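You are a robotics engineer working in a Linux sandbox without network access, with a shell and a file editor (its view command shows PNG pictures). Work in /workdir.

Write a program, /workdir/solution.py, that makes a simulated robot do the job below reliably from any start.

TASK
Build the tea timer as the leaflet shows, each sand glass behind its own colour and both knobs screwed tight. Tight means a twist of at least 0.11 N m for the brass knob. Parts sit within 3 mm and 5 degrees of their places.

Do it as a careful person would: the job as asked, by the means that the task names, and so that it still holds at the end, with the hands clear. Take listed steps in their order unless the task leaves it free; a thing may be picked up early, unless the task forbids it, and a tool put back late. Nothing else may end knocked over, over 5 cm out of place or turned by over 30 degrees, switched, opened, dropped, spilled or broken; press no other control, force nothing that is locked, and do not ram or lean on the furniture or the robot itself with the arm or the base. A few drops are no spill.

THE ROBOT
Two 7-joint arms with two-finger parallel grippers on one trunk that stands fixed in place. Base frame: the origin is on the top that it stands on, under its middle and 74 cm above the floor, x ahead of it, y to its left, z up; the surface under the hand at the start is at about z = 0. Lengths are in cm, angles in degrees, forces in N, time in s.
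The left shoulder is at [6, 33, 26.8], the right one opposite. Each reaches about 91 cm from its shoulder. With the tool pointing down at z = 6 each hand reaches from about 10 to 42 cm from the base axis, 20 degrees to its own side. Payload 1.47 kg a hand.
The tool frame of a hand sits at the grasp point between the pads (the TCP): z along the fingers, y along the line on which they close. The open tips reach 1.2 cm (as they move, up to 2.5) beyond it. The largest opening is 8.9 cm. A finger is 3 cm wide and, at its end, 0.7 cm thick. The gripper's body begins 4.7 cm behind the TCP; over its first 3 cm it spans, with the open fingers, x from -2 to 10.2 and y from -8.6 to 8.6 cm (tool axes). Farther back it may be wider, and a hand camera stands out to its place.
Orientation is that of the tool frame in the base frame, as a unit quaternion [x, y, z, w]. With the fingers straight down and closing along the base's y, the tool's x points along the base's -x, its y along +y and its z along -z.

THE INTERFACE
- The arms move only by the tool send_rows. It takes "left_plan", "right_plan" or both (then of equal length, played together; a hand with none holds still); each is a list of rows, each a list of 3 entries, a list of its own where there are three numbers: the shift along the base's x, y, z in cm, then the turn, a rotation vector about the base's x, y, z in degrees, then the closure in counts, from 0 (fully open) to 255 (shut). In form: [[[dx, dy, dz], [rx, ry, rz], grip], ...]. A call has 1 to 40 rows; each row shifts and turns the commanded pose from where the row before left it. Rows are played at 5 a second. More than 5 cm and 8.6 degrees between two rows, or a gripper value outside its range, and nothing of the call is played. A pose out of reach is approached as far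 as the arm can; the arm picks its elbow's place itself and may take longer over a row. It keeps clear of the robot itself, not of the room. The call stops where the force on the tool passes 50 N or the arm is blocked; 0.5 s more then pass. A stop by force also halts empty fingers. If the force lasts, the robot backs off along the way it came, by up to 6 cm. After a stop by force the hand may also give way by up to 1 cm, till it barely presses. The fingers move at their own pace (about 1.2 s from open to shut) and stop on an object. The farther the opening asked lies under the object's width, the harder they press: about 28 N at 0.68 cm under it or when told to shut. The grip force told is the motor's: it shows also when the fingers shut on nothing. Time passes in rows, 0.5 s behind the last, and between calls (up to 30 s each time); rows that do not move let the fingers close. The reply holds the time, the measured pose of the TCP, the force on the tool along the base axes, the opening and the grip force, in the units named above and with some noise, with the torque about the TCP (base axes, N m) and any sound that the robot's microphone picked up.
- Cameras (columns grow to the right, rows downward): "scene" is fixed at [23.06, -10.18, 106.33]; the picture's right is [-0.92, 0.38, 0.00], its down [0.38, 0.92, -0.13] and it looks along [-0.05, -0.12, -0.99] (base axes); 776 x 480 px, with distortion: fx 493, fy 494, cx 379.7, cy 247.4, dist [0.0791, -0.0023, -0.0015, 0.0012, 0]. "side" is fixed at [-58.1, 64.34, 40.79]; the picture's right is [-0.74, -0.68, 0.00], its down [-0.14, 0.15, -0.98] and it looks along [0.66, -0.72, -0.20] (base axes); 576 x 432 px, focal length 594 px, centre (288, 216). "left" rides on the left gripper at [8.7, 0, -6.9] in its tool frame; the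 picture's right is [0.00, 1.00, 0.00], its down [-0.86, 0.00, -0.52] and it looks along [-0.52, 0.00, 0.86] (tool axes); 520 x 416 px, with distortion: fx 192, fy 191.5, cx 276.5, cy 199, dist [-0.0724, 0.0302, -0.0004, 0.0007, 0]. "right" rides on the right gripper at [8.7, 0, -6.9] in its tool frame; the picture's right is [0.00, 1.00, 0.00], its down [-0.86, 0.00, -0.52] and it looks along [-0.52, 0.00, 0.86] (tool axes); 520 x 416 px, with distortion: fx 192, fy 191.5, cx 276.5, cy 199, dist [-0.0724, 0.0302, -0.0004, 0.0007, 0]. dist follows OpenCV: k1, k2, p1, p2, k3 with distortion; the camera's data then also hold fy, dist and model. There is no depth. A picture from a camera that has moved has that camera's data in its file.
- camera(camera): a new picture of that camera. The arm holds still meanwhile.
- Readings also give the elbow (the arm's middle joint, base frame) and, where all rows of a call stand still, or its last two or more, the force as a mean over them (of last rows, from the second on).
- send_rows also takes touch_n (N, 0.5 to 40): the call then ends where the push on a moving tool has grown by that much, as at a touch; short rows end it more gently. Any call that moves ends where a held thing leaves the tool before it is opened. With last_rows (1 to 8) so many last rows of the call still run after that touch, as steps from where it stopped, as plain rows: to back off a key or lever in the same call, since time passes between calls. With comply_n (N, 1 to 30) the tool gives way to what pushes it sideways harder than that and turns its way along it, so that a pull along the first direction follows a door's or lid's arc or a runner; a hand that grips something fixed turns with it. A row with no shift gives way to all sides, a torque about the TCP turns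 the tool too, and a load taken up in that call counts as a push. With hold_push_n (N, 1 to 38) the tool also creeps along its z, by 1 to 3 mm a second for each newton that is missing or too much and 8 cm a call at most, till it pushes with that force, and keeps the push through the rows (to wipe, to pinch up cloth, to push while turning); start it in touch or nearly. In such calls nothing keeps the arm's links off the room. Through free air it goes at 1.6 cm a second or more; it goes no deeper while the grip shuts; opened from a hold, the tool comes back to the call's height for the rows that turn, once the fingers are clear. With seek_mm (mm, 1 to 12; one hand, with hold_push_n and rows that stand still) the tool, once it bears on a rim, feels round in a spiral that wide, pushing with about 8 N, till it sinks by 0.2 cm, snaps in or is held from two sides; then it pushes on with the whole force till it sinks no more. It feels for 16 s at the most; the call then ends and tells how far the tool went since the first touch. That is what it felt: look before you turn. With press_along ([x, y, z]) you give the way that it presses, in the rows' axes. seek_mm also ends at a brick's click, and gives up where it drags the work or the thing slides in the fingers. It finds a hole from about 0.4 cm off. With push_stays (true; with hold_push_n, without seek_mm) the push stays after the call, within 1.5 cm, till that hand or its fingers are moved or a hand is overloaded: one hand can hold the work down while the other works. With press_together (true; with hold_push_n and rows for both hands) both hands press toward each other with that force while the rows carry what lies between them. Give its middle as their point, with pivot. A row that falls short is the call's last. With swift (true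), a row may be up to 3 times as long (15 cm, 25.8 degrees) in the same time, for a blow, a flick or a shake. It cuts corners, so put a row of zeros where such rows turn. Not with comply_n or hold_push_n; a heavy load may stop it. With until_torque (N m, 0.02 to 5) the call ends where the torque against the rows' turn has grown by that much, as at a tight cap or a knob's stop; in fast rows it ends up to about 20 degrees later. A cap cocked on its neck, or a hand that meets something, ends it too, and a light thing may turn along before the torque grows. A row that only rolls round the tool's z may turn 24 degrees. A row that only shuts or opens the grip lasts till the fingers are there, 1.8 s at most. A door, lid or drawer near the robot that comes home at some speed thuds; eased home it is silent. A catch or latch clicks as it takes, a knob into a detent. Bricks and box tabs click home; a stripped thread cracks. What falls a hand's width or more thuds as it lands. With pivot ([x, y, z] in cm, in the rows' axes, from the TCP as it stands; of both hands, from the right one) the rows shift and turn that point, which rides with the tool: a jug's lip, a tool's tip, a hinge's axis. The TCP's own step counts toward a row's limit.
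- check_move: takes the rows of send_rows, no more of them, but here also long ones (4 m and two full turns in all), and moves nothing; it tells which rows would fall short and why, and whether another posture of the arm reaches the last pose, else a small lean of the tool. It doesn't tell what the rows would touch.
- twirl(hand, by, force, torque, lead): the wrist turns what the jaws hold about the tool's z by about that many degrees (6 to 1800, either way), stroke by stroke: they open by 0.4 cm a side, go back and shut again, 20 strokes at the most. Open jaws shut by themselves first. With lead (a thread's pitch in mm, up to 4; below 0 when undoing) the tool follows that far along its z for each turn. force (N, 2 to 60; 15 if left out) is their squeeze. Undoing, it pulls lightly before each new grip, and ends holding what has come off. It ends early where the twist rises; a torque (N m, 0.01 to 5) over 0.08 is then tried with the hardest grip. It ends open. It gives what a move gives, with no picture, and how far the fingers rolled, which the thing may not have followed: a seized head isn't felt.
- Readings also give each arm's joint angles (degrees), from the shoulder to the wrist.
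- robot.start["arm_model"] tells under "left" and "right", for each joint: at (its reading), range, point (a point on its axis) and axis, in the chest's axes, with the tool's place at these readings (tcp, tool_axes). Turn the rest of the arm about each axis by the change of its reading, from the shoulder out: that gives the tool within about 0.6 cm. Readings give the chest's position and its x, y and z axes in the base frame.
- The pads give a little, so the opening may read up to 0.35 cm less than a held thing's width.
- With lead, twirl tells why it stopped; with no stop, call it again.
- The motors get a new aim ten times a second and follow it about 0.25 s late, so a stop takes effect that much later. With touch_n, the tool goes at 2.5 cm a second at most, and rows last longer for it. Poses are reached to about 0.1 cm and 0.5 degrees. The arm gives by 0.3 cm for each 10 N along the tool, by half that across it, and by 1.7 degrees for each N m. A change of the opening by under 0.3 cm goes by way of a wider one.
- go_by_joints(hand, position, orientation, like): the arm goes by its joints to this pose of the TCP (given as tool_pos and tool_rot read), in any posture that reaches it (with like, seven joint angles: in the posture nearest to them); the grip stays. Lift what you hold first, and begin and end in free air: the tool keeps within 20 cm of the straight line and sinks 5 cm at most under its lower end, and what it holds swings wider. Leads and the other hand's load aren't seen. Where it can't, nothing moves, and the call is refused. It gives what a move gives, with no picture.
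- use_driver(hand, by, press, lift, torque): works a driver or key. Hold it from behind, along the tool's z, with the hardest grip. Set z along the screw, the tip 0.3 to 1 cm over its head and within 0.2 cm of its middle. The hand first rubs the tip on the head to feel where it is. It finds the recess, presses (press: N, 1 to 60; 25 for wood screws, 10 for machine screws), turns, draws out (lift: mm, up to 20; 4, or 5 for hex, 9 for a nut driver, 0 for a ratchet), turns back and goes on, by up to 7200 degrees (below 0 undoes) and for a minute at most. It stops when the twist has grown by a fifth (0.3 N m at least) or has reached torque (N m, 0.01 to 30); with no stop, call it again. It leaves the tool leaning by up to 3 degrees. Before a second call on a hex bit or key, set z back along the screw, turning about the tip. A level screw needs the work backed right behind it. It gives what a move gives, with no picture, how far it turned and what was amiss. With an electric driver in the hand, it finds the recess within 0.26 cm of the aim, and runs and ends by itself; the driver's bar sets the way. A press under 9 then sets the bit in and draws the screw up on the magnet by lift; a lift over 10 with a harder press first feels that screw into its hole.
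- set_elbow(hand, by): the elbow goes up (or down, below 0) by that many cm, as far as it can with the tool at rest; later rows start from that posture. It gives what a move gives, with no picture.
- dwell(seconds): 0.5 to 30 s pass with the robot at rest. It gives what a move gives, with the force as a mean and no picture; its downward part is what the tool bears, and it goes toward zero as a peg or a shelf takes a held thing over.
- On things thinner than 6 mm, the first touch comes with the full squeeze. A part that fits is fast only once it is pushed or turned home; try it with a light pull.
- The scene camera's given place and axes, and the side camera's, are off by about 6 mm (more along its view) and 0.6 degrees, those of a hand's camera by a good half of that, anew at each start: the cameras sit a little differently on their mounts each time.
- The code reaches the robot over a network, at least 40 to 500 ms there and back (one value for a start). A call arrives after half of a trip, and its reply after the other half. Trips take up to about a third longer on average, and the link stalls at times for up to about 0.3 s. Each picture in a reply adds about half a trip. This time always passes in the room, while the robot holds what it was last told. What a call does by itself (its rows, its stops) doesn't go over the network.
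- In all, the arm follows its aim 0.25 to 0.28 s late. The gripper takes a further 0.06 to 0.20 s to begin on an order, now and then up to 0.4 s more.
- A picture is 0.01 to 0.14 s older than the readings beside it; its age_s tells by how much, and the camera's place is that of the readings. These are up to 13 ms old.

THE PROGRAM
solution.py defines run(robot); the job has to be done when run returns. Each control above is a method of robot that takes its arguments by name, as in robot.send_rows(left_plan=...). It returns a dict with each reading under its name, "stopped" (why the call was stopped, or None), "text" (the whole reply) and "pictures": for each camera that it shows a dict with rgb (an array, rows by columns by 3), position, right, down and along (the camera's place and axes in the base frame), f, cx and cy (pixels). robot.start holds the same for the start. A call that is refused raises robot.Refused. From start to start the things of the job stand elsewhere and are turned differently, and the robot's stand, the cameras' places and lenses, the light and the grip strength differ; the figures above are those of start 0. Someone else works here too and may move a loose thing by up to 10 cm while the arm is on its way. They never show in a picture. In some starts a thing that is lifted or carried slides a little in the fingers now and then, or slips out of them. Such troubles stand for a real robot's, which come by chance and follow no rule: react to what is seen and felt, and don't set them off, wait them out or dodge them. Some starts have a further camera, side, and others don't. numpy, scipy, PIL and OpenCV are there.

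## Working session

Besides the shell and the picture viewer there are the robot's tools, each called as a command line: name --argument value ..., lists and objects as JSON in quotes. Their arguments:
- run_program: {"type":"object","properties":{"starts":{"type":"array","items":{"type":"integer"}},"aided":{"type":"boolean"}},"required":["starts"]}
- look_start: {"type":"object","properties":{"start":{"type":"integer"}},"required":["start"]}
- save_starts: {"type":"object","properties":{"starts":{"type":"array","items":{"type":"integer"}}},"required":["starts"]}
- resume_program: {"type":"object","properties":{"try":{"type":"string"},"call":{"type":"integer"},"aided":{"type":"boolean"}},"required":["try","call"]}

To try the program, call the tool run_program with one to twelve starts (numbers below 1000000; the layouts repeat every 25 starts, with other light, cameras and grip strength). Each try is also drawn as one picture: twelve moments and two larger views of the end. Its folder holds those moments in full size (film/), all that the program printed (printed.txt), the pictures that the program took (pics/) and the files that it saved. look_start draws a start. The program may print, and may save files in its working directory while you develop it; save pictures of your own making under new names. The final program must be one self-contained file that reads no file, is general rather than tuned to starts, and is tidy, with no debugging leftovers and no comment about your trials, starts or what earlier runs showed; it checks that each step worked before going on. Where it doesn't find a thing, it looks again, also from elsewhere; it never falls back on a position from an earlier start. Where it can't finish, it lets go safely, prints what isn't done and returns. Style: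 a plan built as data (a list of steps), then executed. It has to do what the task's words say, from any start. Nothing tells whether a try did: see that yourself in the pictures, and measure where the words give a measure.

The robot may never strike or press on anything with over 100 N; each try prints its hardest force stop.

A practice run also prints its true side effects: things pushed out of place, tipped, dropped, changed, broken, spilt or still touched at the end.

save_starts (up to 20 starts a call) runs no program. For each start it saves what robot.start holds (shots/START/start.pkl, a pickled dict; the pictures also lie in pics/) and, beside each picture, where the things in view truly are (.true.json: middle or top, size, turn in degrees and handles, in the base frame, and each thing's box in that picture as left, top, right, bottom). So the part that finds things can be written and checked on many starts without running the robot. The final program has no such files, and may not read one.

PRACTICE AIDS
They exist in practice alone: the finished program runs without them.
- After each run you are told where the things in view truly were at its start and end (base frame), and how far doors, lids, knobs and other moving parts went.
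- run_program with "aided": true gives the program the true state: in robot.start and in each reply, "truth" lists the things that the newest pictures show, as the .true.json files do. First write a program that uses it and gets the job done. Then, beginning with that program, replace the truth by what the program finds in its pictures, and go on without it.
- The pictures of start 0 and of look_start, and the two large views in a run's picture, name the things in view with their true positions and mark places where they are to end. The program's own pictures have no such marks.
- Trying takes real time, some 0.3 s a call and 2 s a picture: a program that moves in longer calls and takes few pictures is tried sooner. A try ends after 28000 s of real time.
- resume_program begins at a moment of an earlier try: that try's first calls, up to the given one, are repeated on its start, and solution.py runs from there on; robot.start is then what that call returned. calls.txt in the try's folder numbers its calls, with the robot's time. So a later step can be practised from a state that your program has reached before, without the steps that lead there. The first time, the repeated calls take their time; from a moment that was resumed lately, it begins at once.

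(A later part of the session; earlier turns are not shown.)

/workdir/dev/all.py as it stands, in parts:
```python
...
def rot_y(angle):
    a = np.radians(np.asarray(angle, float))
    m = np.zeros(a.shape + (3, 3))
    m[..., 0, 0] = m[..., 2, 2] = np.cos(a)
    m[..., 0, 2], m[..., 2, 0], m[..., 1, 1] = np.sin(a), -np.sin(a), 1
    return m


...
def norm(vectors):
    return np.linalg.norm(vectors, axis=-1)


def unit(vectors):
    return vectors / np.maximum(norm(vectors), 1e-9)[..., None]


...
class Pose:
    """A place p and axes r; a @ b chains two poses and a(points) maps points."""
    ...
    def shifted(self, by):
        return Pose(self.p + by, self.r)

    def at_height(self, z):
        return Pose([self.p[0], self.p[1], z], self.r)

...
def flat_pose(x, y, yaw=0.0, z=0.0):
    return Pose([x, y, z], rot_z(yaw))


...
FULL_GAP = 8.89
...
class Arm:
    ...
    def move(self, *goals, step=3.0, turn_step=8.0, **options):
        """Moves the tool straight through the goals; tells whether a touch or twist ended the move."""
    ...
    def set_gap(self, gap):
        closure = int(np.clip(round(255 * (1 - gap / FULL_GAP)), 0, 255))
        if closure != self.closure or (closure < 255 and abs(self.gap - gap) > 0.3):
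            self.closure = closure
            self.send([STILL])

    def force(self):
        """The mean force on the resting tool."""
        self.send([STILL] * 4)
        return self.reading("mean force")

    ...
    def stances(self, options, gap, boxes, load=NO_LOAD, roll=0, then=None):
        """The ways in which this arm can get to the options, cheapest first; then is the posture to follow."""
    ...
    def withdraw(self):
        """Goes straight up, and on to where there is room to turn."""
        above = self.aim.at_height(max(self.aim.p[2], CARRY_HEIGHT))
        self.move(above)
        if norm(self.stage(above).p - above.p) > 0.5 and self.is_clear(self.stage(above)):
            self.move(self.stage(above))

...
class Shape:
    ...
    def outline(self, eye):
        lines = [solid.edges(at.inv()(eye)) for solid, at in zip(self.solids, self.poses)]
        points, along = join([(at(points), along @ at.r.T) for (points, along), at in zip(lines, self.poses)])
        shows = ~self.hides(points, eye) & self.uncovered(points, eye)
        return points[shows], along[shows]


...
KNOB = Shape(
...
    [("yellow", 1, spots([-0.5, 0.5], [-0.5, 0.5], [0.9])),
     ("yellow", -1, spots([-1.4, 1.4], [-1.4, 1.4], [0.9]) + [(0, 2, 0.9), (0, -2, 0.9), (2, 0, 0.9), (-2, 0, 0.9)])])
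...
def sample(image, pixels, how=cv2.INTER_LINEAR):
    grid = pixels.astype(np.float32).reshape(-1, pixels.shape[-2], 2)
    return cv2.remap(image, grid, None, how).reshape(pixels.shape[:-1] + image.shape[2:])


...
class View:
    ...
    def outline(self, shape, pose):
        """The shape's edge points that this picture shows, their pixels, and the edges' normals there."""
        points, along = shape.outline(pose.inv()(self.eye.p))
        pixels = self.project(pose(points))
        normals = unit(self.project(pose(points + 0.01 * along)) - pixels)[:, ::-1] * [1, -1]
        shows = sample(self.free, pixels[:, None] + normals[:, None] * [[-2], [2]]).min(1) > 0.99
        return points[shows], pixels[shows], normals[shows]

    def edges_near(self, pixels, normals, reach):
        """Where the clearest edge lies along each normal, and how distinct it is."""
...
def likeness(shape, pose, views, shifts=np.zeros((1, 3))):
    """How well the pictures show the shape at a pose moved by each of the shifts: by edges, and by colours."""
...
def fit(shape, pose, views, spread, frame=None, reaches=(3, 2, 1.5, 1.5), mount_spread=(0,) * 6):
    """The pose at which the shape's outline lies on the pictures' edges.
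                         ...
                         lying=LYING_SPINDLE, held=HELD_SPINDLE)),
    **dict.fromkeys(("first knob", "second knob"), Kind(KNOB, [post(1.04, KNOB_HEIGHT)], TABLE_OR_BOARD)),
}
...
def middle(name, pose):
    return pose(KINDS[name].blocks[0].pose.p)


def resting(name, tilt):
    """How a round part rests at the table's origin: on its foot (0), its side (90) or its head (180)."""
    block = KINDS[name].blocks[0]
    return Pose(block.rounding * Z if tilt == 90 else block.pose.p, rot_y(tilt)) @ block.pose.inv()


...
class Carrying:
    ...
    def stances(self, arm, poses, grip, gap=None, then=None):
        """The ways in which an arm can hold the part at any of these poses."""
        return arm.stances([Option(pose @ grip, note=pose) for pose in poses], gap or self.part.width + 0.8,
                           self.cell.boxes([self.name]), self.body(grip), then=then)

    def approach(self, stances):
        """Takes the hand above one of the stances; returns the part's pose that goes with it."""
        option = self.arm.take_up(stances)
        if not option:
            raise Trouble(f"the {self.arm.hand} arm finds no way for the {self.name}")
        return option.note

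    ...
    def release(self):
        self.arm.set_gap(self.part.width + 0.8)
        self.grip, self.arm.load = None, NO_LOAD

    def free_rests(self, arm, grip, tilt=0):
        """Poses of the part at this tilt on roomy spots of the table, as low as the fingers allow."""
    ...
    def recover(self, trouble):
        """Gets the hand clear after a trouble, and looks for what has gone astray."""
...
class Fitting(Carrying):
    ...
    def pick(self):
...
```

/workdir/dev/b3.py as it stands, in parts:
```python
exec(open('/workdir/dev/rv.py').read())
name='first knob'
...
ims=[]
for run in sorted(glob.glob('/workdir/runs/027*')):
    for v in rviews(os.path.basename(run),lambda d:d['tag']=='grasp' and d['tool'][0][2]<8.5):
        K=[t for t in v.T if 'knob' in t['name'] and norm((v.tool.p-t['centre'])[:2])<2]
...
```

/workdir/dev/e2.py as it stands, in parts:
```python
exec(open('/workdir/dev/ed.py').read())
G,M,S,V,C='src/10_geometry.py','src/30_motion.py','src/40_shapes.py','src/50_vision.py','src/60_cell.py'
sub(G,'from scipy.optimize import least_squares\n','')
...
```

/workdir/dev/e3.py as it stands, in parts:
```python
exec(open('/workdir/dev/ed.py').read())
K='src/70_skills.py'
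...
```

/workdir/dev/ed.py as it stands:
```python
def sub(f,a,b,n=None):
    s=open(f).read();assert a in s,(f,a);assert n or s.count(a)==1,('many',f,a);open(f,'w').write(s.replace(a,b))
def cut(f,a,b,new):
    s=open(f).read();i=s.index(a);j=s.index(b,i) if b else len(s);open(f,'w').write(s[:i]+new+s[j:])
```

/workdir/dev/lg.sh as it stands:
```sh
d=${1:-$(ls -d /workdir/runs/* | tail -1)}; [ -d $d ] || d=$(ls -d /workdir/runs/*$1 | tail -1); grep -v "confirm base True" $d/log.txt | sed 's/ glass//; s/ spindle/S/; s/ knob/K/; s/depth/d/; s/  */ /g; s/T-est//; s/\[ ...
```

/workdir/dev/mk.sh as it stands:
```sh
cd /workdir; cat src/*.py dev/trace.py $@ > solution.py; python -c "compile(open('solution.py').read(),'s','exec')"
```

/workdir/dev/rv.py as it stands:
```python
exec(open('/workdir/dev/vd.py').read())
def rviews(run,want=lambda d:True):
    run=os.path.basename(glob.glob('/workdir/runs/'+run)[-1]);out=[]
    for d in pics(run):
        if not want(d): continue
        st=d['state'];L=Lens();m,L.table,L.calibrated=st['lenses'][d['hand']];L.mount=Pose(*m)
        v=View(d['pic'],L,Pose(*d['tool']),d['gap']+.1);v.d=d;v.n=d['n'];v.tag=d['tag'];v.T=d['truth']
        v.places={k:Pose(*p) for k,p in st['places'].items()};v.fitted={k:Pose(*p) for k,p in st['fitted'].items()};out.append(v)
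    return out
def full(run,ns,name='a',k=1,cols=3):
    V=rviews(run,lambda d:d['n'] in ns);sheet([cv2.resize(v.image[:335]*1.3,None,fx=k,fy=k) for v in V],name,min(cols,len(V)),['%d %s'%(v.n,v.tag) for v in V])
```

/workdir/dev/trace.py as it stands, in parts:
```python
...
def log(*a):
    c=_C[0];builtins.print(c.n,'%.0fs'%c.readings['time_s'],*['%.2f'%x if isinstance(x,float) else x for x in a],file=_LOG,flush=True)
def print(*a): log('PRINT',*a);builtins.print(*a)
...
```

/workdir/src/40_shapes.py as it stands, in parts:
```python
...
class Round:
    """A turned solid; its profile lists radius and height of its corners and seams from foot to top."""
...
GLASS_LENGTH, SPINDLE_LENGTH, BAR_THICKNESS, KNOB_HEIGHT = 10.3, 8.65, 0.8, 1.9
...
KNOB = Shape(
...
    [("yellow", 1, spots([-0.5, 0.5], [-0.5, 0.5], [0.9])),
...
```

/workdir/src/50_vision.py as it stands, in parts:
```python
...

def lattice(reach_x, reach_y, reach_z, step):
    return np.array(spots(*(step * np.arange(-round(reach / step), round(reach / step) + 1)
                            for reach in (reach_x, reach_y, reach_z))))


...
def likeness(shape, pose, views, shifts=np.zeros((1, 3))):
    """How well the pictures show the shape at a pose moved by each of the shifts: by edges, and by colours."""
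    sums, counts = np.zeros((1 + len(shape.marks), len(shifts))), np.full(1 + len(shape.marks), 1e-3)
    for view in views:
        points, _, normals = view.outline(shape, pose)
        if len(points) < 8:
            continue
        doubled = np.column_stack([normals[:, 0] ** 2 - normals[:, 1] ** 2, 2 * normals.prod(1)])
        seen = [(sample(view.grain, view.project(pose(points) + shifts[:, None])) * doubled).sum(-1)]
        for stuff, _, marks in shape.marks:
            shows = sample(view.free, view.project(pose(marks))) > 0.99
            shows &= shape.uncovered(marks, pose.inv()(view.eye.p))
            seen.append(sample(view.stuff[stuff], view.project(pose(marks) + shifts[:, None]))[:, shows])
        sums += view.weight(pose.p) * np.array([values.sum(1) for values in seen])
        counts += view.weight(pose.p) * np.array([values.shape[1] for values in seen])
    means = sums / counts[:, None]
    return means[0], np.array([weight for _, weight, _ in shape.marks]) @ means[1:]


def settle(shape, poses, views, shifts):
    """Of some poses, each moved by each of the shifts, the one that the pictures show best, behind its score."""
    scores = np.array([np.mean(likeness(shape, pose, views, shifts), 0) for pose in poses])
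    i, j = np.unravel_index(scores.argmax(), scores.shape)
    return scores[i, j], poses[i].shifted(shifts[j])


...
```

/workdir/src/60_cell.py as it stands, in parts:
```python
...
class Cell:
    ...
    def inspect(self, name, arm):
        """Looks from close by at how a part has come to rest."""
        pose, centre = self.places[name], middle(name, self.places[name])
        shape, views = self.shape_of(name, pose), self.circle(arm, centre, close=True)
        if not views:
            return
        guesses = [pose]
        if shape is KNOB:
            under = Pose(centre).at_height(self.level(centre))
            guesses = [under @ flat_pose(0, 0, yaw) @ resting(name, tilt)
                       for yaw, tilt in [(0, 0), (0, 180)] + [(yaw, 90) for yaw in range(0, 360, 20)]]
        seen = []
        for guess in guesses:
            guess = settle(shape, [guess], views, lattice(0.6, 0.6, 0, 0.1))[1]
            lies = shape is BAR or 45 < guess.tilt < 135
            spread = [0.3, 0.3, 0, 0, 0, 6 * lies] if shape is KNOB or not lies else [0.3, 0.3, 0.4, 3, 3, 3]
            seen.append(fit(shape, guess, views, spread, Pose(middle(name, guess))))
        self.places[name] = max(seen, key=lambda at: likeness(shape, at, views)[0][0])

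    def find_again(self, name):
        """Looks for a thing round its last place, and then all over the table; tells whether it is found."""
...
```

View /workdir/pics/a.png

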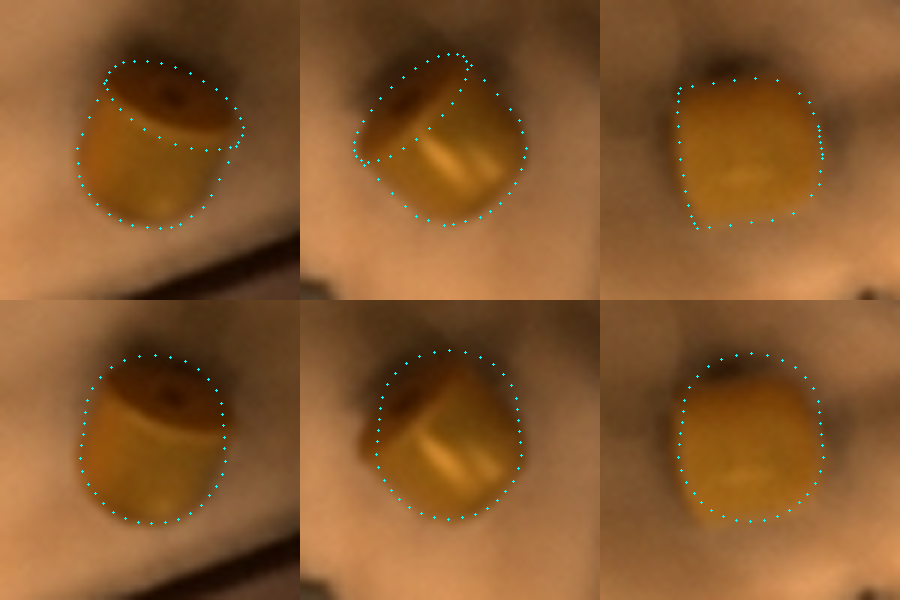

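```bash
cd /workdir && sed -i "s/d\['tag'\]=='grasp' and d\['tool'\]\[0\]\[2\]<8.5/d['tool'][0][2]<8.5/" dev/b3.py && python dev/b3.py | tail -n +10
```

```text
150 294 [0.15] [0.25] (80, 90, array([0.32]))
150 397 [0.39] [0.44] (50, 90, array([0.48]))
151 290 [0.48] [0.44] (130, 90, array([0.42]))
151 393 [0.17] [0.2] (110, 90, array([0.23]))
155 278 [0.52] [0.43] (30, 90, array([0.5]))
155 388 [0.26] [0.31] (60, 90, array([0.35]))
156 260 [0.43] [0.34] (140, 90, array([0.41]))
156 287 [1.05] [0.92] (130, 90, array([0.51]))
156 302 [1.25] [1.12] (130, 90, array([0.34]))
156 317 [1.23] [1.1] (130, 90, array([0.38]))
156 332 [1.26] [1.11] (130, 90, array([0.34]))
157 284 [0.4] [0.36] (20, 90, array([0.39]))
157 387 [0.47] [0.42] (180, 90, array([0.41]))
158 289 [0.32] [0.32] (330, 90, array([0.34]))
158 400 [0.27] [0.29] (10, 90, array([0.29]))
161 403 [0.65] [0.61] (350, 90, array([0.45]))
161 508 [0.79] [0.71] (30, 90, array([0.58]))
162 267 [1.01] [0.94] (110, 90, array([0.62]))
162 370 [0.46] [0.37] (30, 90, array([0.48]))
```

View /workdir/pics/a.png

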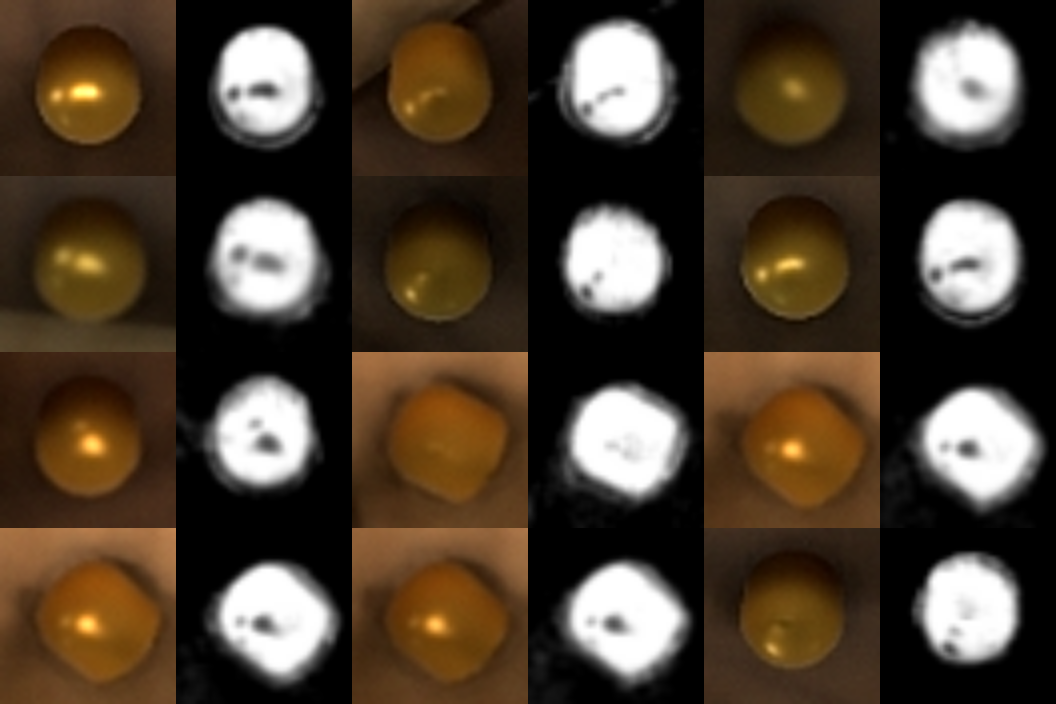

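```bash
cd /workdir && cat > dev/b4.py <<'E'
exec(open('/workdir/dev/rv.py').read())
name='first knob'
def closeness(shape,pose,views):
    out=[];o2=[]
    for v in views:
        _,px,n=v.outline(shape,pose);e,d=v.edges_near(px,n,2)
        doubled = np.column_stack([n[:, 0] ** 2 - n[:, 1] ** 2, 2 * n.prod(1)])
        g=sample(v.grain,px);c=(unit(g)*doubled).sum(1)
        out.append(np.exp(-(norm(e-px)/0.8)**2));o2.append(norm(g)*np.exp(8*(c-1)))
    return np.concatenate(out).mean(),np.concatenate(o2).mean()
def tryall(V,centre,level,shape=KNOB):
    under=Pose(centre).at_height(level);res=[]
    for yaw,tilt in [(0,0),(0,180)]+[(y,90) for y in range(0,360,15)]:
        g=under@flat_pose(0,0,yaw)@resting(name,tilt)
        p=fit(shape,g,V,[.3,.3,0,0,0,6*(tilt==90)],Pose(middle(name,g)))
        res.append((yaw,tilt,p,np.array([likeness(shape,p,V)[0][0],*closeness(shape,p,V)])))
    return res
def show(t,R): print(t,R[0][3],R[1][3],np.max([r[3] for r in R[2:]],0),[R[2+i][0] for i in np.argmax([r[3] for r in R[2:]],0)])
V=rviews('028*',lambda d:d['n'] in (15,24,33))
show('lying3',tryall(V,np.array([37.5,-36.9,1]),0))
for run in sorted(glob.glob('/workdir/runs/027*')):
    for v in rviews(os.path.basename(run),lambda d:d['tool'][0][2]<8.5):
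        K=[t for t in v.T if 'knob' in t['name'] and norm((v.tool.p-t['centre'])[:2])<2]
        if not K: continue
        c=np.array(K[0]['centre']);show((run[-3:],v.n,K[0]['tilt']),tryall([v],c,.9*(c[2]>1.5)))
E
python dev/b4.py
```

```text
lying3 [0.72 0.5  0.51] [0.53 0.45 0.31] [0.73 0.64 0.57] [135, 120, 135]
('150', 294, 0) [0.93 0.71 0.87] [0.88 0.77 0.78] [0.9  0.83 0.71] [75, 75, 90]
('150', 397, 0) [0.9  0.78 0.8 ] [0.78 0.77 0.63] [0.87 0.79 0.69] [45, 45, 45]
('151', 290, 0) [0.83 0.63 0.76] [0.39 0.5  0.24] [0.71 0.63 0.49] [60, 60, 60]
('151', 393, 0) [0.87 0.72 0.76] [0.84 0.74 0.7 ] [0.68 0.72 0.48] [30, 300, 285]
('155', 278, 0) [0.83 0.67 0.69] [0.8  0.76 0.62] [0.76 0.65 0.54] [330, 210, 90]
('155', 388, 0) [0.91 0.69 0.84] [0.86 0.81 0.74] [0.89 0.73 0.73] [45, 45, 45]
('156', 260, 0) [0.86 0.68 0.76] [0.84 0.73 0.71] [0.71 0.71 0.52] [75, 330, 330]
('156', 287, 87) [0.7  0.55 0.48] [0.54 0.58 0.33] [0.82 0.85 0.68] [135, 135, 135]
('156', 302, 87) [0.71 0.52 0.51] [0.59 0.49 0.38] [0.85 0.89 0.78] [135, 135, 135]
('156', 317, 87) [0.71 0.49 0.49] [0.58 0.44 0.39] [0.85 0.86 0.78] [135, 135, 135]
('156', 332, 87) [0.69 0.52 0.46] [0.54 0.48 0.34] [0.83 0.89 0.77] [135, 135, 135]
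('157', 284, 0) [0.85 0.64 0.76] [0.82 0.77 0.68] [0.73 0.72 0.51] [90, 195, 195]
('157', 387, 0) [0.79 0.58 0.7 ] [0.37 0.41 0.25] [0.68 0.67 0.47] [270, 165, 270]
('158', 289, 0) [0.76 0.75 0.67] [0.53 0.37 0.38] [0.65 0.78 0.46] [240, 60, 60]
('158', 400, 0) [0.86 0.66 0.75] [0.84 0.75 0.69] [0.76 0.68 0.54] [300, 195, 315]
('161', 403, 0) [0.86 0.71 0.75] [0.84 0.73 0.71] [0.73 0.67 0.51] [90, 0, 90]
('161', 508, 0) [0.81 0.63 0.73] [0.81 0.71 0.68] [0.69 0.63 0.48] [120, 120, 15]
('162', 267, 0) [0.78 0.76 0.63] [0.77 0.73 0.64] [0.63 0.67 0.47] [0, 15, 105]
('162', 370, 0) [0.85 0.63 0.71] [0.38 0.54 0.28] [0.71 0.68 0.51] [300, 210, 330]
```

```bash
cd /workdir && python - <<'E'
exec(open('dev/ed.py').read())
sub('src/40_shapes.py','[Round([(0.95, 0), (1.04, 0.18), (1.04, 1.23), (0.9, 1.56), (0.6, 1.81), (0.25, KNOB_HEIGHT)])],','''[Round([(0.27, -0.001), (0.27, 0), (0.95, 0), (1.04, 0.18), (1.04, 1.23), (0.9, 1.56), (0.6, 1.81),
            (0.25, KNOB_HEIGHT)])],''')
sub('dev/b4.py',"out.append(np.exp(-(norm(e-px)/0.8)**2));o2.append(norm(g)*np.exp(8*(c-1)))","out.append(np.exp(15*(c-1)));o2.append(norm(g)**.5*np.exp(30*(c-1)))")
E
python dev/b4.py
```

```text
lying3 [0.72 0.5  0.37] [0.39 0.28 0.16] [0.68 0.5  0.35] [300, 300, 300]
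('150', 294, 0) [0.93 0.87 0.76] [0.52 0.53 0.42] [0.9  0.65 0.51] [75, 45, 45]
('150', 397, 0) [0.9  0.78 0.63] [0.53 0.44 0.34] [0.87 0.65 0.49] [45, 45, 45]
('151', 290, 0) [0.83 0.83 0.68] [0.26 0.21 0.13] [0.71 0.52 0.38] [60, 60, 60]
('151', 393, 0) [0.87 0.75 0.6 ] [0.45 0.47 0.37] [0.68 0.57 0.41] [30, 60, 60]
('155', 278, 0) [0.83 0.71 0.57] [0.5  0.41 0.28] [0.76 0.56 0.4 ] [330, 90, 90]
('155', 388, 0) [0.91 0.85 0.73] [0.52 0.48 0.36] [0.89 0.68 0.54] [45, 45, 45]
('156', 260, 0) [0.86 0.77 0.61] [0.54 0.5  0.37] [0.71 0.58 0.39] [75, 195, 195]
('156', 287, 87) [0.7  0.48 0.34] [0.35 0.25 0.16] [0.82 0.7  0.55] [135, 120, 120]
('156', 302, 87) [0.71 0.51 0.38] [0.34 0.27 0.17] [0.85 0.85 0.72] [135, 135, 135]
('156', 317, 87) [0.71 0.5  0.35] [0.33 0.25 0.17] [0.85 0.85 0.7 ] [135, 135, 135]
('156', 332, 87) [0.69 0.43 0.29] [0.32 0.27 0.17] [0.83 0.85 0.71] [135, 135, 135]
('157', 284, 0) [0.85 0.8  0.65] [0.44 0.41 0.29] [0.73 0.54 0.37] [90, 60, 0]
('157', 387, 0) [0.79 0.76 0.6 ] [0.34 0.25 0.15] [0.68 0.52 0.34] [270, 270, 270]
('158', 289, 0) [0.76 0.7  0.55] [0.25 0.21 0.1 ] [0.65 0.49 0.35] [240, 75, 60]
('158', 400, 0) [0.86 0.76 0.59] [0.56 0.5  0.36] [0.76 0.6  0.42] [300, 315, 315]
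('161', 403, 0) [0.86 0.75 0.6 ] [0.51 0.46 0.35] [0.73 0.57 0.38] [90, 120, 90]
('161', 508, 0) [0.81 0.8  0.65] [0.47 0.49 0.34] [0.69 0.51 0.35] [120, 210, 210]
('162', 267, 0) [0.78 0.65 0.51] [0.29 0.28 0.16] [0.63 0.48 0.32] [0, 30, 30]
('162', 370, 0) [0.85 0.7  0.57] [0.48 0.42 0.31] [0.71 0.51 0.37] [300, 345, 345]
```

```bash
cd /workdir && python - <<'E'
exec(open('dev/ed.py').read())
sub('src/40_shapes.py','''[Round([(0.27, -0.001), (0.27, 0), (0.95, 0), (1.04, 0.18), (1.04, 1.23), (0.9, 1.56), (0.6, 1.81),
            (0.25, KNOB_HEIGHT)])],''','[Round([(0.95, 0), (1.04, 0.18), (1.04, 1.23), (0.9, 1.56), (0.6, 1.81), (0.25, KNOB_HEIGHT)])],')
sub('src/50_vision.py','''def settle(shape''','''def parallelism(shape, pose, views):
    """How much of the shape's outline runs just as the pictures' edges do: a finer test than likeness."""
    agree = [np.zeros(1)]
    for view in views:
        _, pixels, normals = view.outline(shape, pose)
        if len(pixels):
            agree.append(np.exp(12 * ((unit(sample(view.grain, pixels)) * doubled(normals)).sum(1) - 1)))
    return np.concatenate(agree).mean()


def settle(shape''')
sub('src/50_vision.py','''        doubled = np.column_stack([normals[:, 0] ** 2 - normals[:, 1] ** 2, 2 * normals.prod(1)])
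''','')
sub('src/50_vision.py',"* doubled).sum(-1)]","* doubled(normals)).sum(-1)]")
sub('src/50_vision.py','''def lattice(''','''def doubled(directions):
    """Directions at twice the angle, so that opposite ones are the same."""
    return np.column_stack([directions[:, 0] ** 2 - directions[:, 1] ** 2, 2 * directions.prod(1)])


def lattice(''')
sub('src/60_cell.py',"key=lambda at: likeness(shape, at, views)[0][0])","key=lambda at: parallelism(shape, at, views))")
E
cat > dev/exp14.py <<'E'
def build(cell,jobs):
    rng=np.random.default_rng(int(abs(cell.places['base'].p[1])*1000))
    for job in jobs[6:]:
      for rep in range(2):
        try:
            job.pick();arm=job.arm
            rest=job.approach(job.stances(arm,job.free_rests(arm,job.grip),job.grip,then=arm.joints))
            p=(rest@job.grip).shifted(rng.uniform(6,12)*Z)
            g=next(filter(arm.is_clear,[Pose(p.p,p.r@rot_y(a)) for a in rng.permutation([50,-35,35,60])]),p)
            arm.move(g);job.release();arm.set_gap(FULL_GAP);arm.force();arm.move(p);arm.withdraw()
            cell.places[job.name]=rest;log('DROPPED')
            cell.find_again(job.name)
        except Trouble as t:
            log('TROUBLE',t)
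            try: job.recover(t)
            except Trouble as t: log('TROUBLE',t)
E
sh dev/mk.sh dev/exp14.py
```

```text
(no output)
```

run_program --starts '[165,166,167,168,152]' --aided true

```text
start 165: the program ran to its end; ended at 489 s after 350 calls; force stops 0; side effects: none; picture: runs/029_start165/film.png
truly, at the start (base frame, cm): timer base middle [20.7, -15.8, 6.3], turned 149.0 degrees; green sand glass middle [21.3, 0.4, 6.0], turned -178.0 degrees; red sand glass middle [29.1, 6.2, 6.0], turned -178.0 degrees; yellow sand glass middle [20.9, 11.4, 6.0], turned -178.0 degrees; top bar middle [20.6, -47.9, 2.5], turned -59.0 degrees; spindle middle [27.8, -36.6, 5.2], turned -149.0 degrees; spindle middle [34.0, -46.9, 5.2], turned -149.0 degrees; brass knob middle [27.1, -27.1, 1.0], turned -134.0 degrees; brass knob middle [28.0, -47.6, 1.9], turned -149.0 degrees; tea timer leaflet middle [53.2, -6.1, 13.3], turned -96.0 degrees; sand glass board middle [24.6, 6.0, 0.9], turned -88.0 degrees; spindle board middle [25.8, -44.8, 1.5], turned -59.0 degrees
truly, at the end (base frame, cm): timer base middle [20.7, -15.8, 6.3], turned 149.0 degrees; green sand glass middle [21.3, 0.4, 6.0], turned -178.0 degrees; red sand glass middle [29.1, 6.2, 6.0], turned -178.0 degrees; yellow sand glass middle [20.9, 11.4, 6.0], turned -178.0 degrees; top bar middle [20.6, -47.9, 2.5], turned -59.0 degrees; spindle middle [27.8, -36.6, 5.2], turned -149.0 degrees; spindle middle [34.0, -46.9, 5.2], turned -149.0 degrees; brass knob middle [34.5, -32.9, 1.0], turned 9.0 degrees; brass knob middle [47.2, -48.0, 1.0], turned 20.0 degrees; spindle board middle [25.8, -44.8, 1.5], turned -59.0 degrees
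Not done: green glass, red glass, yellow glass, first spindle, second spindle, top bar, first knob, second knob.

start 166: the program ran to its end; ended at 467 s after 366 calls; force stops 0; side effects: none; picture: runs/029_start166/film.png
truly, at the start (base frame, cm): timer base middle [21.3, -17.0, 6.3], turned 162.0 degrees; green sand glass middle [20.2, 1.7, 6.0], turned -175.0 degrees; red sand glass middle [27.6, 7.9, 6.0], turned -175.0 degrees; yellow sand glass middle [19.1, 12.6, 6.0], turned -175.0 degrees; top bar middle [20.0, -41.6, 2.5], turned -108.0 degrees; spindle middle [33.3, -39.7, 5.2], turned 162.0 degrees; spindle middle [29.5, -51.1, 5.2], turned 162.0 degrees; brass knob middle [21.6, -26.9, 1.0], turned 142.0 degrees; brass knob middle [25.1, -47.0, 1.9], turned 162.0 degrees; tea timer leaflet middle [51.6, -25.0, 13.3], turned -85.0 degrees; sand glass board middle [23.1, 7.5, 0.9], turned -85.0 degrees; spindle board middle [25.7, -43.5, 1.5], turned -108.0 degrees
truly, at the end (base frame, cm): timer base middle [21.3, -17.0, 6.3], turned 162.0 degrees; green sand glass middle [20.2, 1.7, 6.0], turned -175.0 degrees; red sand glass middle [27.6, 7.9, 6.0], turned -175.0 degrees; yellow sand glass middle [19.1, 12.6, 6.0], turned -175.0 degrees; top bar middle [20.0, -41.6, 2.5], turned -108.0 degrees; spindle middle [33.3, -39.7, 5.2], turned 162.0 degrees; spindle middle [29.5, -51.1, 5.2], turned 162.0 degrees; brass knob middle [50.1, -55.5, 1.0], turned -22.0 degrees; brass knob middle [39.6, -75.2, 1.0], turned -133.0 degrees; spindle board middle [25.7, -43.5, 1.5], turned -108.0 degrees
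Not done: green glass, red glass, yellow glass, first spindle, second spindle, top bar, first knob, second knob.

start 167: the program ran to its end; ended at 398 s after 326 calls; force stops 0; side effects: none; picture: runs/029_start167/film.png
truly, at the start (base frame, cm): timer base middle [29.2, -20.3, 6.3], turned 152.0 degrees; green sand glass middle [17.9, 5.2, 6.0], turned 150.0 degrees; red sand glass middle [27.6, 6.0, 6.0], turned 150.0 degrees; yellow sand glass middle [23.3, 14.7, 6.0], turned 150.0 degrees; top bar middle [21.6, -44.3, 2.5], turned -86.0 degrees; spindle middle [33.2, -37.5, 5.2], turned -176.0 degrees; spindle middle [34.0, -49.5, 5.2], turned -176.0 degrees; brass knob middle [27.9, -40.4, 1.9], turned -176.0 degrees; brass knob middle [26.8, -53.4, 1.9], turned -45.0 degrees; tea timer leaflet middle [54.5, -19.9, 13.3], turned -86.0 degrees; sand glass board middle [23.7, 8.2, 0.9], turned -120.0 degrees
truly, at the end (base frame, cm): timer base middle [29.2, -20.3, 6.3], turned 152.0 degrees; green sand glass middle [17.9, 5.2, 6.0], turned 150.0 degrees; red sand glass middle [27.6, 6.0, 6.0], turned 150.0 degrees; yellow sand glass middle [23.3, 14.7, 6.0], turned 150.0 degrees; top bar middle [21.6, -44.3, 2.5], turned -86.0 degrees; spindle middle [33.2, -37.5, 5.2], turned -176.0 degrees; spindle middle [34.0, -49.5, 5.2], turned -176.0 degrees; brass knob middle [44.9, -38.7, 1.0], turned -52.0 degrees; brass knob middle [56.2, -41.7, 1.0], turned -142.0 degrees; spindle board middle [27.6, -43.9, 1.5], turned -86.0 degrees
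Not done: green glass, red glass, yellow glass, first spindle, second spindle, top bar, first knob, second knob.

start 168: the program ran to its end; ended at 286 s after 213 calls; force stops 0; side effects: none; picture: runs/029_start168/film.png
truly, at the start (base frame, cm): timer base middle [21.2, 1.9, 6.3], turned -103.0 degrees; green sand glass middle [18.9, 22.9, 6.0], turned 152.0 degrees; red sand glass middle [28.6, 23.9, 6.0], turned 152.0 degrees; yellow sand glass middle [24.1, 32.5, 6.0], turned 152.0 degrees; top bar middle [19.6, -24.0, 2.5], turned -90.0 degrees; spindle middle [31.5, -17.9, 5.2], turned -180.0 degrees; spindle middle [31.6, -29.9, 5.2], turned -180.0 degrees; brass knob middle [26.8, -15.0, 1.9], turned 119.0 degrees; brass knob middle [26.1, -27.4, 1.9], turned -180.0 degrees; tea timer leaflet middle [49.6, -5.5, 13.3], turned -93.0 degrees; spindle board middle [25.6, -23.9, 1.5], turned -90.0 degrees; sand glass board middle [24.6, 26.0, 0.9], turned -118.0 degrees
truly, at the end (base frame, cm): timer base middle [21.2, 1.9, 6.3], turned -103.0 degrees; green sand glass middle [18.9, 22.9, 6.0], turned 152.0 degrees; red sand glass middle [28.6, 23.9, 6.0], turned 152.0 degrees; yellow sand glass middle [24.1, 32.5, 6.0], turned 152.0 degrees; top bar middle [19.6, -24.0, 2.5], turned -90.0 degrees; spindle middle [31.5, -17.9, 5.2], turned -180.0 degrees; spindle middle [31.6, -29.9, 5.2], turned -180.0 degrees; brass knob middle [38.9, -2.5, 1.0], turned 101.0 degrees; brass knob middle [39.4, -39.4, 1.0], turned -167.0 degrees; spindle board middle [25.6, -23.9, 1.5], turned -90.0 degrees
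Not done: green glass, red glass, yellow glass, first spindle, second spindle, top bar, first knob, second knob.

start 152: the program ran to its end; ended at 523 s after 331 calls; force stops 2, the hardest at 61 N; side effects: timer knob0 is still touched; picture: runs/029_start152/film.png
truly, at the start (base frame, cm): timer base middle [20.3, 21.7, 6.3], turned 82.0 degrees; green sand glass middle [11.4, 44.2, 6.0], turned 176.0 degrees; red sand glass middle [19.8, 49.1, 6.0], turned 176.0 degrees; yellow sand glass middle [12.2, 55.1, 6.0], turned 176.0 degrees; top bar middle [10.0, -1.5, 2.5], turned -90.0 degrees; spindle middle [22.0, 4.5, 5.2], turned 180.0 degrees; spindle middle [22.0, -7.5, 5.2], turned 180.0 degrees; brass knob middle [16.5, 2.0, 1.9], turned 180.0 degrees; brass knob middle [14.3, -15.1, 1.0], turned -159.0 degrees; tea timer leaflet middle [38.9, 27.9, 13.3], turned -90.0 degrees; spindle board middle [16.0, -1.5, 1.5], turned -90.0 degrees; sand glass board middle [15.3, 49.4, 0.9], turned -94.0 degrees
truly, at the end (base frame, cm): timer base middle [20.3, 21.7, 6.3], turned 82.0 degrees; green sand glass middle [11.4, 44.2, 6.0], turned 176.0 degrees; red sand glass middle [19.8, 49.1, 6.0], turned 176.0 degrees; yellow sand glass middle [12.2, 55.1, 6.0], turned 176.0 degrees; top bar middle [10.0, -1.5, 2.5], turned -90.0 degrees; spindle middle [22.0, 4.5, 5.2], turned 180.0 degrees; spindle middle [22.0, -7.5, 5.2], turned 180.0 degrees; brass knob middle [28.3, 54.5, 34.8], turned 105.0 degrees; brass knob middle [30.0, -26.0, 1.0], turned -30.0 degrees; sand glass board middle [15.3, 49.4, 0.9], turned -94.0 degrees
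Not done: green glass, red glass, yellow glass, first spindle, second spindle, top bar, first knob, second knob.
```

```bash
cd /workdir && for s in 165 166 167 168 152; do echo "#### $s"; sh dev/lg.sh 029_start$s 130 | grep -v "confirm\|DROPPED\|PRINT" | head -32; done
```

```text
#### 165
39 50s ===== firstK right lean 0 [0. 0. 2.65] 6.43 [-98. 27. 134. 122. 161. -78. -32.] cpu 6
76 119s find firstK True [.89 .97] [33.63 -10.1 0.] .00  [.07 -0. .05] tilt 0
100 150s inspect firstK [33.64 -10.11 .95] .00 .00  [.06 .01 .05] tilt 0
100 150s ===== firstK right lean 0 [0. 0. 2.65] 5.05 [45. -23. -4. 128. -2. 75. 26.] cpu 8
123 191s send_rows ['heard: thud']
137 207s find firstK True [.8 .83] [34.42 -33.3 0.] .00  [.08 .4 .05] tilt 90
161 236s inspect firstK [34.49 -32.84 1.04] 90.00 92.33  [.01 -.06 -.04] tilt 90
161 236s ===== secondK right lean 0 [0. 0. 2.65] 3.66 [-32. -43. -1. 141. -1. 82. 72.] cpu 2
184 268s send_rows ['heard: thud']
199 286s find secondK True [.69 .82] [43.05 -35.41 0.] .00  [.05 .01 .05] tilt 87
223 316s inspect secondK [43.12 -35.41 1.04] 90.00 -90.94  [-.02 .01 -.04] tilt 87
223 316s ===== secondK right lean 55 [-2.03 0. 1.41] 2.90 [-32. -13. 7. 122. 33. 88. 59.] cpu 6
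261 373s find secondK True [.9 .98] [35.76 -21.94 0.] .00  [.04 -.06 .05] tilt 0
285 402s inspect secondK [35.83 -21.96 .95] .00 .00  [-.03 -.04 .05] tilt 0
285 402s ===== secondK right lean 0 [0. 0. 2.65] 3.61 [31. -32. -9. 134. -5. 78. -80.] cpu 3
322 452s find secondK True [.8 .97] [47.07 -48.31 0.] .00  [.13 .31 .05] tilt 90
346 481s inspect secondK [47.19 -48.03 1.04] 90.00 111.02  [.01 .03 -.04] tilt 90
350 489s end
#### 166
38 45s ===== firstK right lean 0 [0. 0. 2.65] 5.23 [81. -24. -43. 121. 164. -77. -45.] cpu 6
56 82s REFUSED go_by_joints it found no way there; nothing moved
78 110s find firstK True [.81 .95] [42.68 -56.2 0.] .00  [-.08 .2 .05] tilt 90
102 137s inspect firstK [42.58 -55.91 1.04] 90.00 91.42  [.02 -.09 -.04] tilt 90
102 137s ===== firstK right lean 55 [-2.03 -0. 1.41] 5.92 [113. 29. -137. 134. -15. 52. -109.] cpu 4
143 199s find firstK True [.91 .9] [42.17 -55.96 0.] .00  [.03 .06 .05] tilt 0
167 226s inspect firstK [42.21 -55.92 .95] .00 .00  [-.01 .02 .05] tilt 0
167 226s ===== firstK right lean 0 [0. 0. 2.65] 3.59 [-40. -10. 7. 116. 1. 74. -123.] cpu 2
189 254s send_rows ['heard: thud']
204 271s find firstK True [.91 .94] [50.1 -55.51 0.] .00  [-0. .01 .05] tilt 0
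228 298s inspect firstK [50.06 -55.46 .95] .00 .00  [.04 -.04 .05] tilt 0
228 298s ===== secondK right lean 0 [0. 0. 2.65] 6.02 [-69. -51. 21. 142. 16. 87. 109.] cpu 5
266 349s find secondK True [.91 .94] [37.7 -56.03 0.] .00  [0. .03 .05] tilt 0
290 376s inspect secondK [37.73 -56.04 .95] .00 .00  [-.03 .04 .05] tilt 0
290 376s ===== secondK right lean 0 [0. 0. 2.65] 3.58 [-36. -17. -0. 122. -0. 75. -96.] cpu 2
313 406s send_rows ['heard: thud']
328 424s find secondK False
344 436s find secondK True [.74 .94] [39.49 -75.48 0.] .00  [.11 .28 .05] tilt 87
362 459s inspect secondK [39.66 -75.24 1.04] 90.00 150.52  [-.06 .04 -.04] tilt 87
366 467s end
#### 167
39 44s ===== firstK right lean 0 [0. 0. 2.65] 7.94 [-46. -49. 18. 142. 13. 86. -65.] cpu 5
78 105s find firstK True [.68 .56] [44.95 -38.93 0.] .00  [-.05 .23 .05] tilt 180
104 138s inspect firstK [44.85 -38.76 .95] 180.00 .00  [.05 .06 .05] tilt 180
104 138s ===== firstK right lean 145 [-.66 0. -1.17] 8.46 [-16. -40. 0. 152. 27. 41. -47.] cpu 4
117 158s TROUBLE the firstK isn't where it should be
132 174s find firstK True [.48 .4] [45.22 -38.89 0.] .00  [-.32 .19 .05] tilt 180
157 204s inspect firstK [44.86 -38.75 .95] 180.00 .00  [.04 .05 .05] tilt 180
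157 204s truth [([44.9, -38.7, 1.0], 180), ([26.8, -53.4, 1.9], 0)]
157 204s ===== secondK right lean 0 [0. 0. 2.65] 3.83 [-46. -37. 1. 138. 1. 79. -60.] cpu 2
181 235s send_rows ['heard: thud']
196 252s find secondK False
212 264s find secondK False
230 284s find base True [.68 .95] [29.16 -20.24 0.] .00  [.04 -.06 0.] tilt 0 yaw .0
260 316s find secondK False
260 316s ===== secondK right lean 0 [0. 0. 2.65] 2.80 [-20. -9. -3. 114. -0. 74. -53.] cpu 2
271 332s TROUBLE the secondK isn't where it should be
285 349s find secondK False
301 362s find secondK False
325 394s find secondK False
325 394s truth [([44.9, -38.7, 1.0], 180), ([56.2, -41.7, 1.0], 180)]
325 394s TROUBLE the secondK isn't where it should be
326 398s end
#### 168
40 49s ===== firstK right lean 0 [0. 0. 2.65] 5.08 [37. -41. 3. 140. 2. 81. 23.] cpu 6
79 112s find firstK True [.76 .86] [38.98 -2.65 0.] .00  [-.08 .15 .05] tilt 87
105 142s inspect firstK [38.93 -2.55 1.04] 90.00 -172.81  [-.03 .05 -.04] tilt 87
105 142s ===== none firstK cpu 0
105 142s ===== none firstK cpu 0
105 142s TROUBLE no arm can take hold of the firstK
109 147s truth [([38.9, -2.5, 1.0], 87), ([26.1, -27.4, 1.9], 0)]
109 147s ===== secondK right lean 0 [0. 0. 2.65] 8.85 [60. -55. -28. 141. -23. 90. -107.] cpu 8
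129 179s send_rows ['heard: thud']
144 195s find secondK True [.79 .9] [33.4 -58.72 0.] .00  [.1 .12 .05] tilt 0
150 204s inspect secondK [33.6 -58.64 .95] .00 .00  [-.1 .04 .05] tilt 0
150 204s ===== secondK right lean 0 [0. 0. 2.65] 6.89 [-31. -20. -10. 125. -4. 75. -85.] cpu 7
170 238s send_rows ['heard: thud']
185 254s find secondK True [.61 .83] [39.34 -39.44 0.] .00  [.06 .04 .05] tilt 90
209 280s inspect secondK [39.44 -39.38 1.04] 90.00 -77.38  [-.04 -.02 -.04] tilt 90
213 286s end
#### 152
35 49s find small board False
71 95s find small board False
85 130s find small board False
85 130s ===== firstK right lean 15 [.63 0. 2.95] 5.89 [11. -45. 28. 136. 27. 99. 30.] cpu 12
105 185s send_rows ['heard: thud']
120 202s find firstK True [.72 .83] [29.89 -34.81 0.] .00  [.01 .11 .05] tilt 87
144 232s inspect firstK [29.87 -34.76 1.04] 90.00 -156.94  [.03 .06 -.04] tilt 87
144 232s ===== none firstK cpu 0
144 232s ===== firstK right lean 90 [-1.61 0. .75] 5.94 [-9. -46. 4. 143. 3. 84. 150.] cpu 7
181 291s find firstK True [.63 .59] [36.06 -4.05 0.] .00  [-.06 .05 .05] tilt 87
205 320s inspect firstK [35.98 -4.06 1.04] 90.00 -58.92  [.02 .06 -.04] tilt 87
205 320s ===== firstK right lean 45 [-1.95 -0. 1.56] 4.33 [-25. -14. 41. 123. 51. 87. 60.] cpu 10
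224 357s REFUSED go_by_joints it found no way there; nothing moved
225 357s REFUSED go_by_joints it found no way there; nothing moved
226 358s go_by_joints ['stops so far: 1, the hardest at 50 N', 'stopped (right hand): the force on the tool passed its limit at 50
226 358s TROUBLE the right arm was stopped on its way: stopped (right hand): the force on the tool passed its limit at 50 N (the r
227 360s send_rows ['stops so far: 1, the hardest at 50 N']
227 360s truth [([16.5, 2.0, 1.9], 0), ([58.7, -17.1, 37.1], 21)]
227 360s ===== secondK left lean 15 [.63 0. 2.95] 3.44 [62. -41. 4. 144. -3. 63. -159.] cpu 8
228 370s send_rows ['stops so far: 1, the hardest at 50 N']
229 372s go_by_joints ['stops so far: 1, the hardest at 50 N']
230 375s go_by_joints ['stops so far: 1, the hardest at 50 N']
232 377s send_rows ['stops so far: 1, the hardest at 50 N']
233 379s send_rows ['stops so far: 1, the hardest at 50 N']
234 380s send_rows ['stops so far: 1, the hardest at 50 N']
236 382s send_rows ['stops so far: 1, the hardest at 50 N']
237 384s send_rows ['stops so far: 1, the hardest at 50 N']
238 386s send_rows ['stops so far: 1, the hardest at 50 N']
239 388s send_rows ['stops so far: 1, the hardest at 50 N']
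240 391s send_rows ['stops so far: 1, the hardest at 50 N']
242 392s send_rows ['stops so far: 1, the hardest at 50 N']
243 394s go_by_joints ['stops so far: 1, the hardest at 50 N']
```

```bash
cd /workdir && sed -n '219,228p' runs/029_start152/calls.txt | cut -c1-420; grep "^22[3-7] " runs/029_start152/log.txt | cut -c1-400; grep -v "stops so far: [12], the hardest at [0-9]* N'\]" runs/029_start152/log.txt | tail -n 14 | cut -c1-200; ls runs/029_start152 runs/029_start152/film
```

```text
219 351.9 s send_rows
220 352.1 s check_move
221 353.2 s send_rows
222 355.1 s go_by_joints
223 356.9 s go_by_joints
224 358.5 s go_by_joints
225 360.1 s send_rows
226 369.5 s send_rows
227 372.2 s go_by_joints
228 375.3 s go_by_joints
224 357s REFUSED go_by_joints it found no way there; nothing moved
225 357s REFUSED go_by_joints it found no way there; nothing moved
226 358s go_by_joints ['stops so far: 1, the hardest at 50 N', 'stopped (right hand): the force on the tool passed its limit at 50 N (the readings are from after the stop); t']
226 358s TROUBLE the right arm was stopped on its way: stopped (right hand): the force on the tool passed its limit at 50 N (the readings are from after the stop); the commanded pose is now the measured one
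227 360s send_rows ['stops so far: 1, the hardest at 50 N']
227 360s truth [([16.5, 2.0, 1.9], 0), ([58.7, -17.1, 37.1], 21)]
227 360s ===== second knob left lean 15 [0.63 0.   2.95] 3.44 [  62.  -41.    4.  144.   -3.   63. -159.] cpu 8
263 417s find second knob True [0.69 0.75] [25.95 40.91  0.9 ] 0.00 T-est [-0.35  0.39 -0.85] tilt 87
287 446s inspect second knob [25.53 41.3   1.04] 90.00 37.30 T-est [ 0.07 -0.   -0.04] tilt 87
287 446s ===== second knob left lean 45 [-1.95  0.    1.56] 3.89 [-42.  -7.  11. 115.   7. 116.   7.] cpu 11
297 470s confirm second knob True [0.72 0.58] d [0.24 0.13] 0.0 T-est [-0.17 -0.13 -0.04] tilt 87
305 485s go_by_joints ['stops so far: 2, the hardest at 50 N', 'stopped (left hand): the arm was blocked (hand on something outside); the commanded pose is now the measured o']
305 485s TROUBLE the left arm was stopped on its way: stopped (left hand): the arm was blocked (hand on something outside); the commanded pose is now the measured one
309 489s truth [([55.8, 32.2, 28.8], 50), ([37.2, -34.9, 34.7], 46)]
326 517s send_rows ['stops so far: 3, the hardest at 61 N', 'stopped in row 7 (left hand): the force on the tool passed its limit at 61 N (the readings are from after the ']
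327 519s send_rows ['stops so far: 3, the hardest at 61 N']
329 520s send_rows ['stops so far: 3, the hardest at 61 N']
330 522s go_by_joints ['stops so far: 3, the hardest at 61 N']
331 523s send_rows ['stops so far: 3, the hardest at 61 N']
331 523s PRINT Not done: green glass, red glass, yellow glass, first spindle, second spindle, top bar, first knob, second knob.
331 523s end
runs/029_start152:
calls.txt
film
film.png
log.txt
pics
pics.pkl
printed.txt
solution.py
state.pkl

runs/029_start152/film:
00_0s.png
01_22s.png
02_40s.png
03_71s.png
04_93s.png
05_160s.png
06_190s.png
07_242s.png
08_302s.png
09_375s.png
10_439s.png
11_523s.png
```

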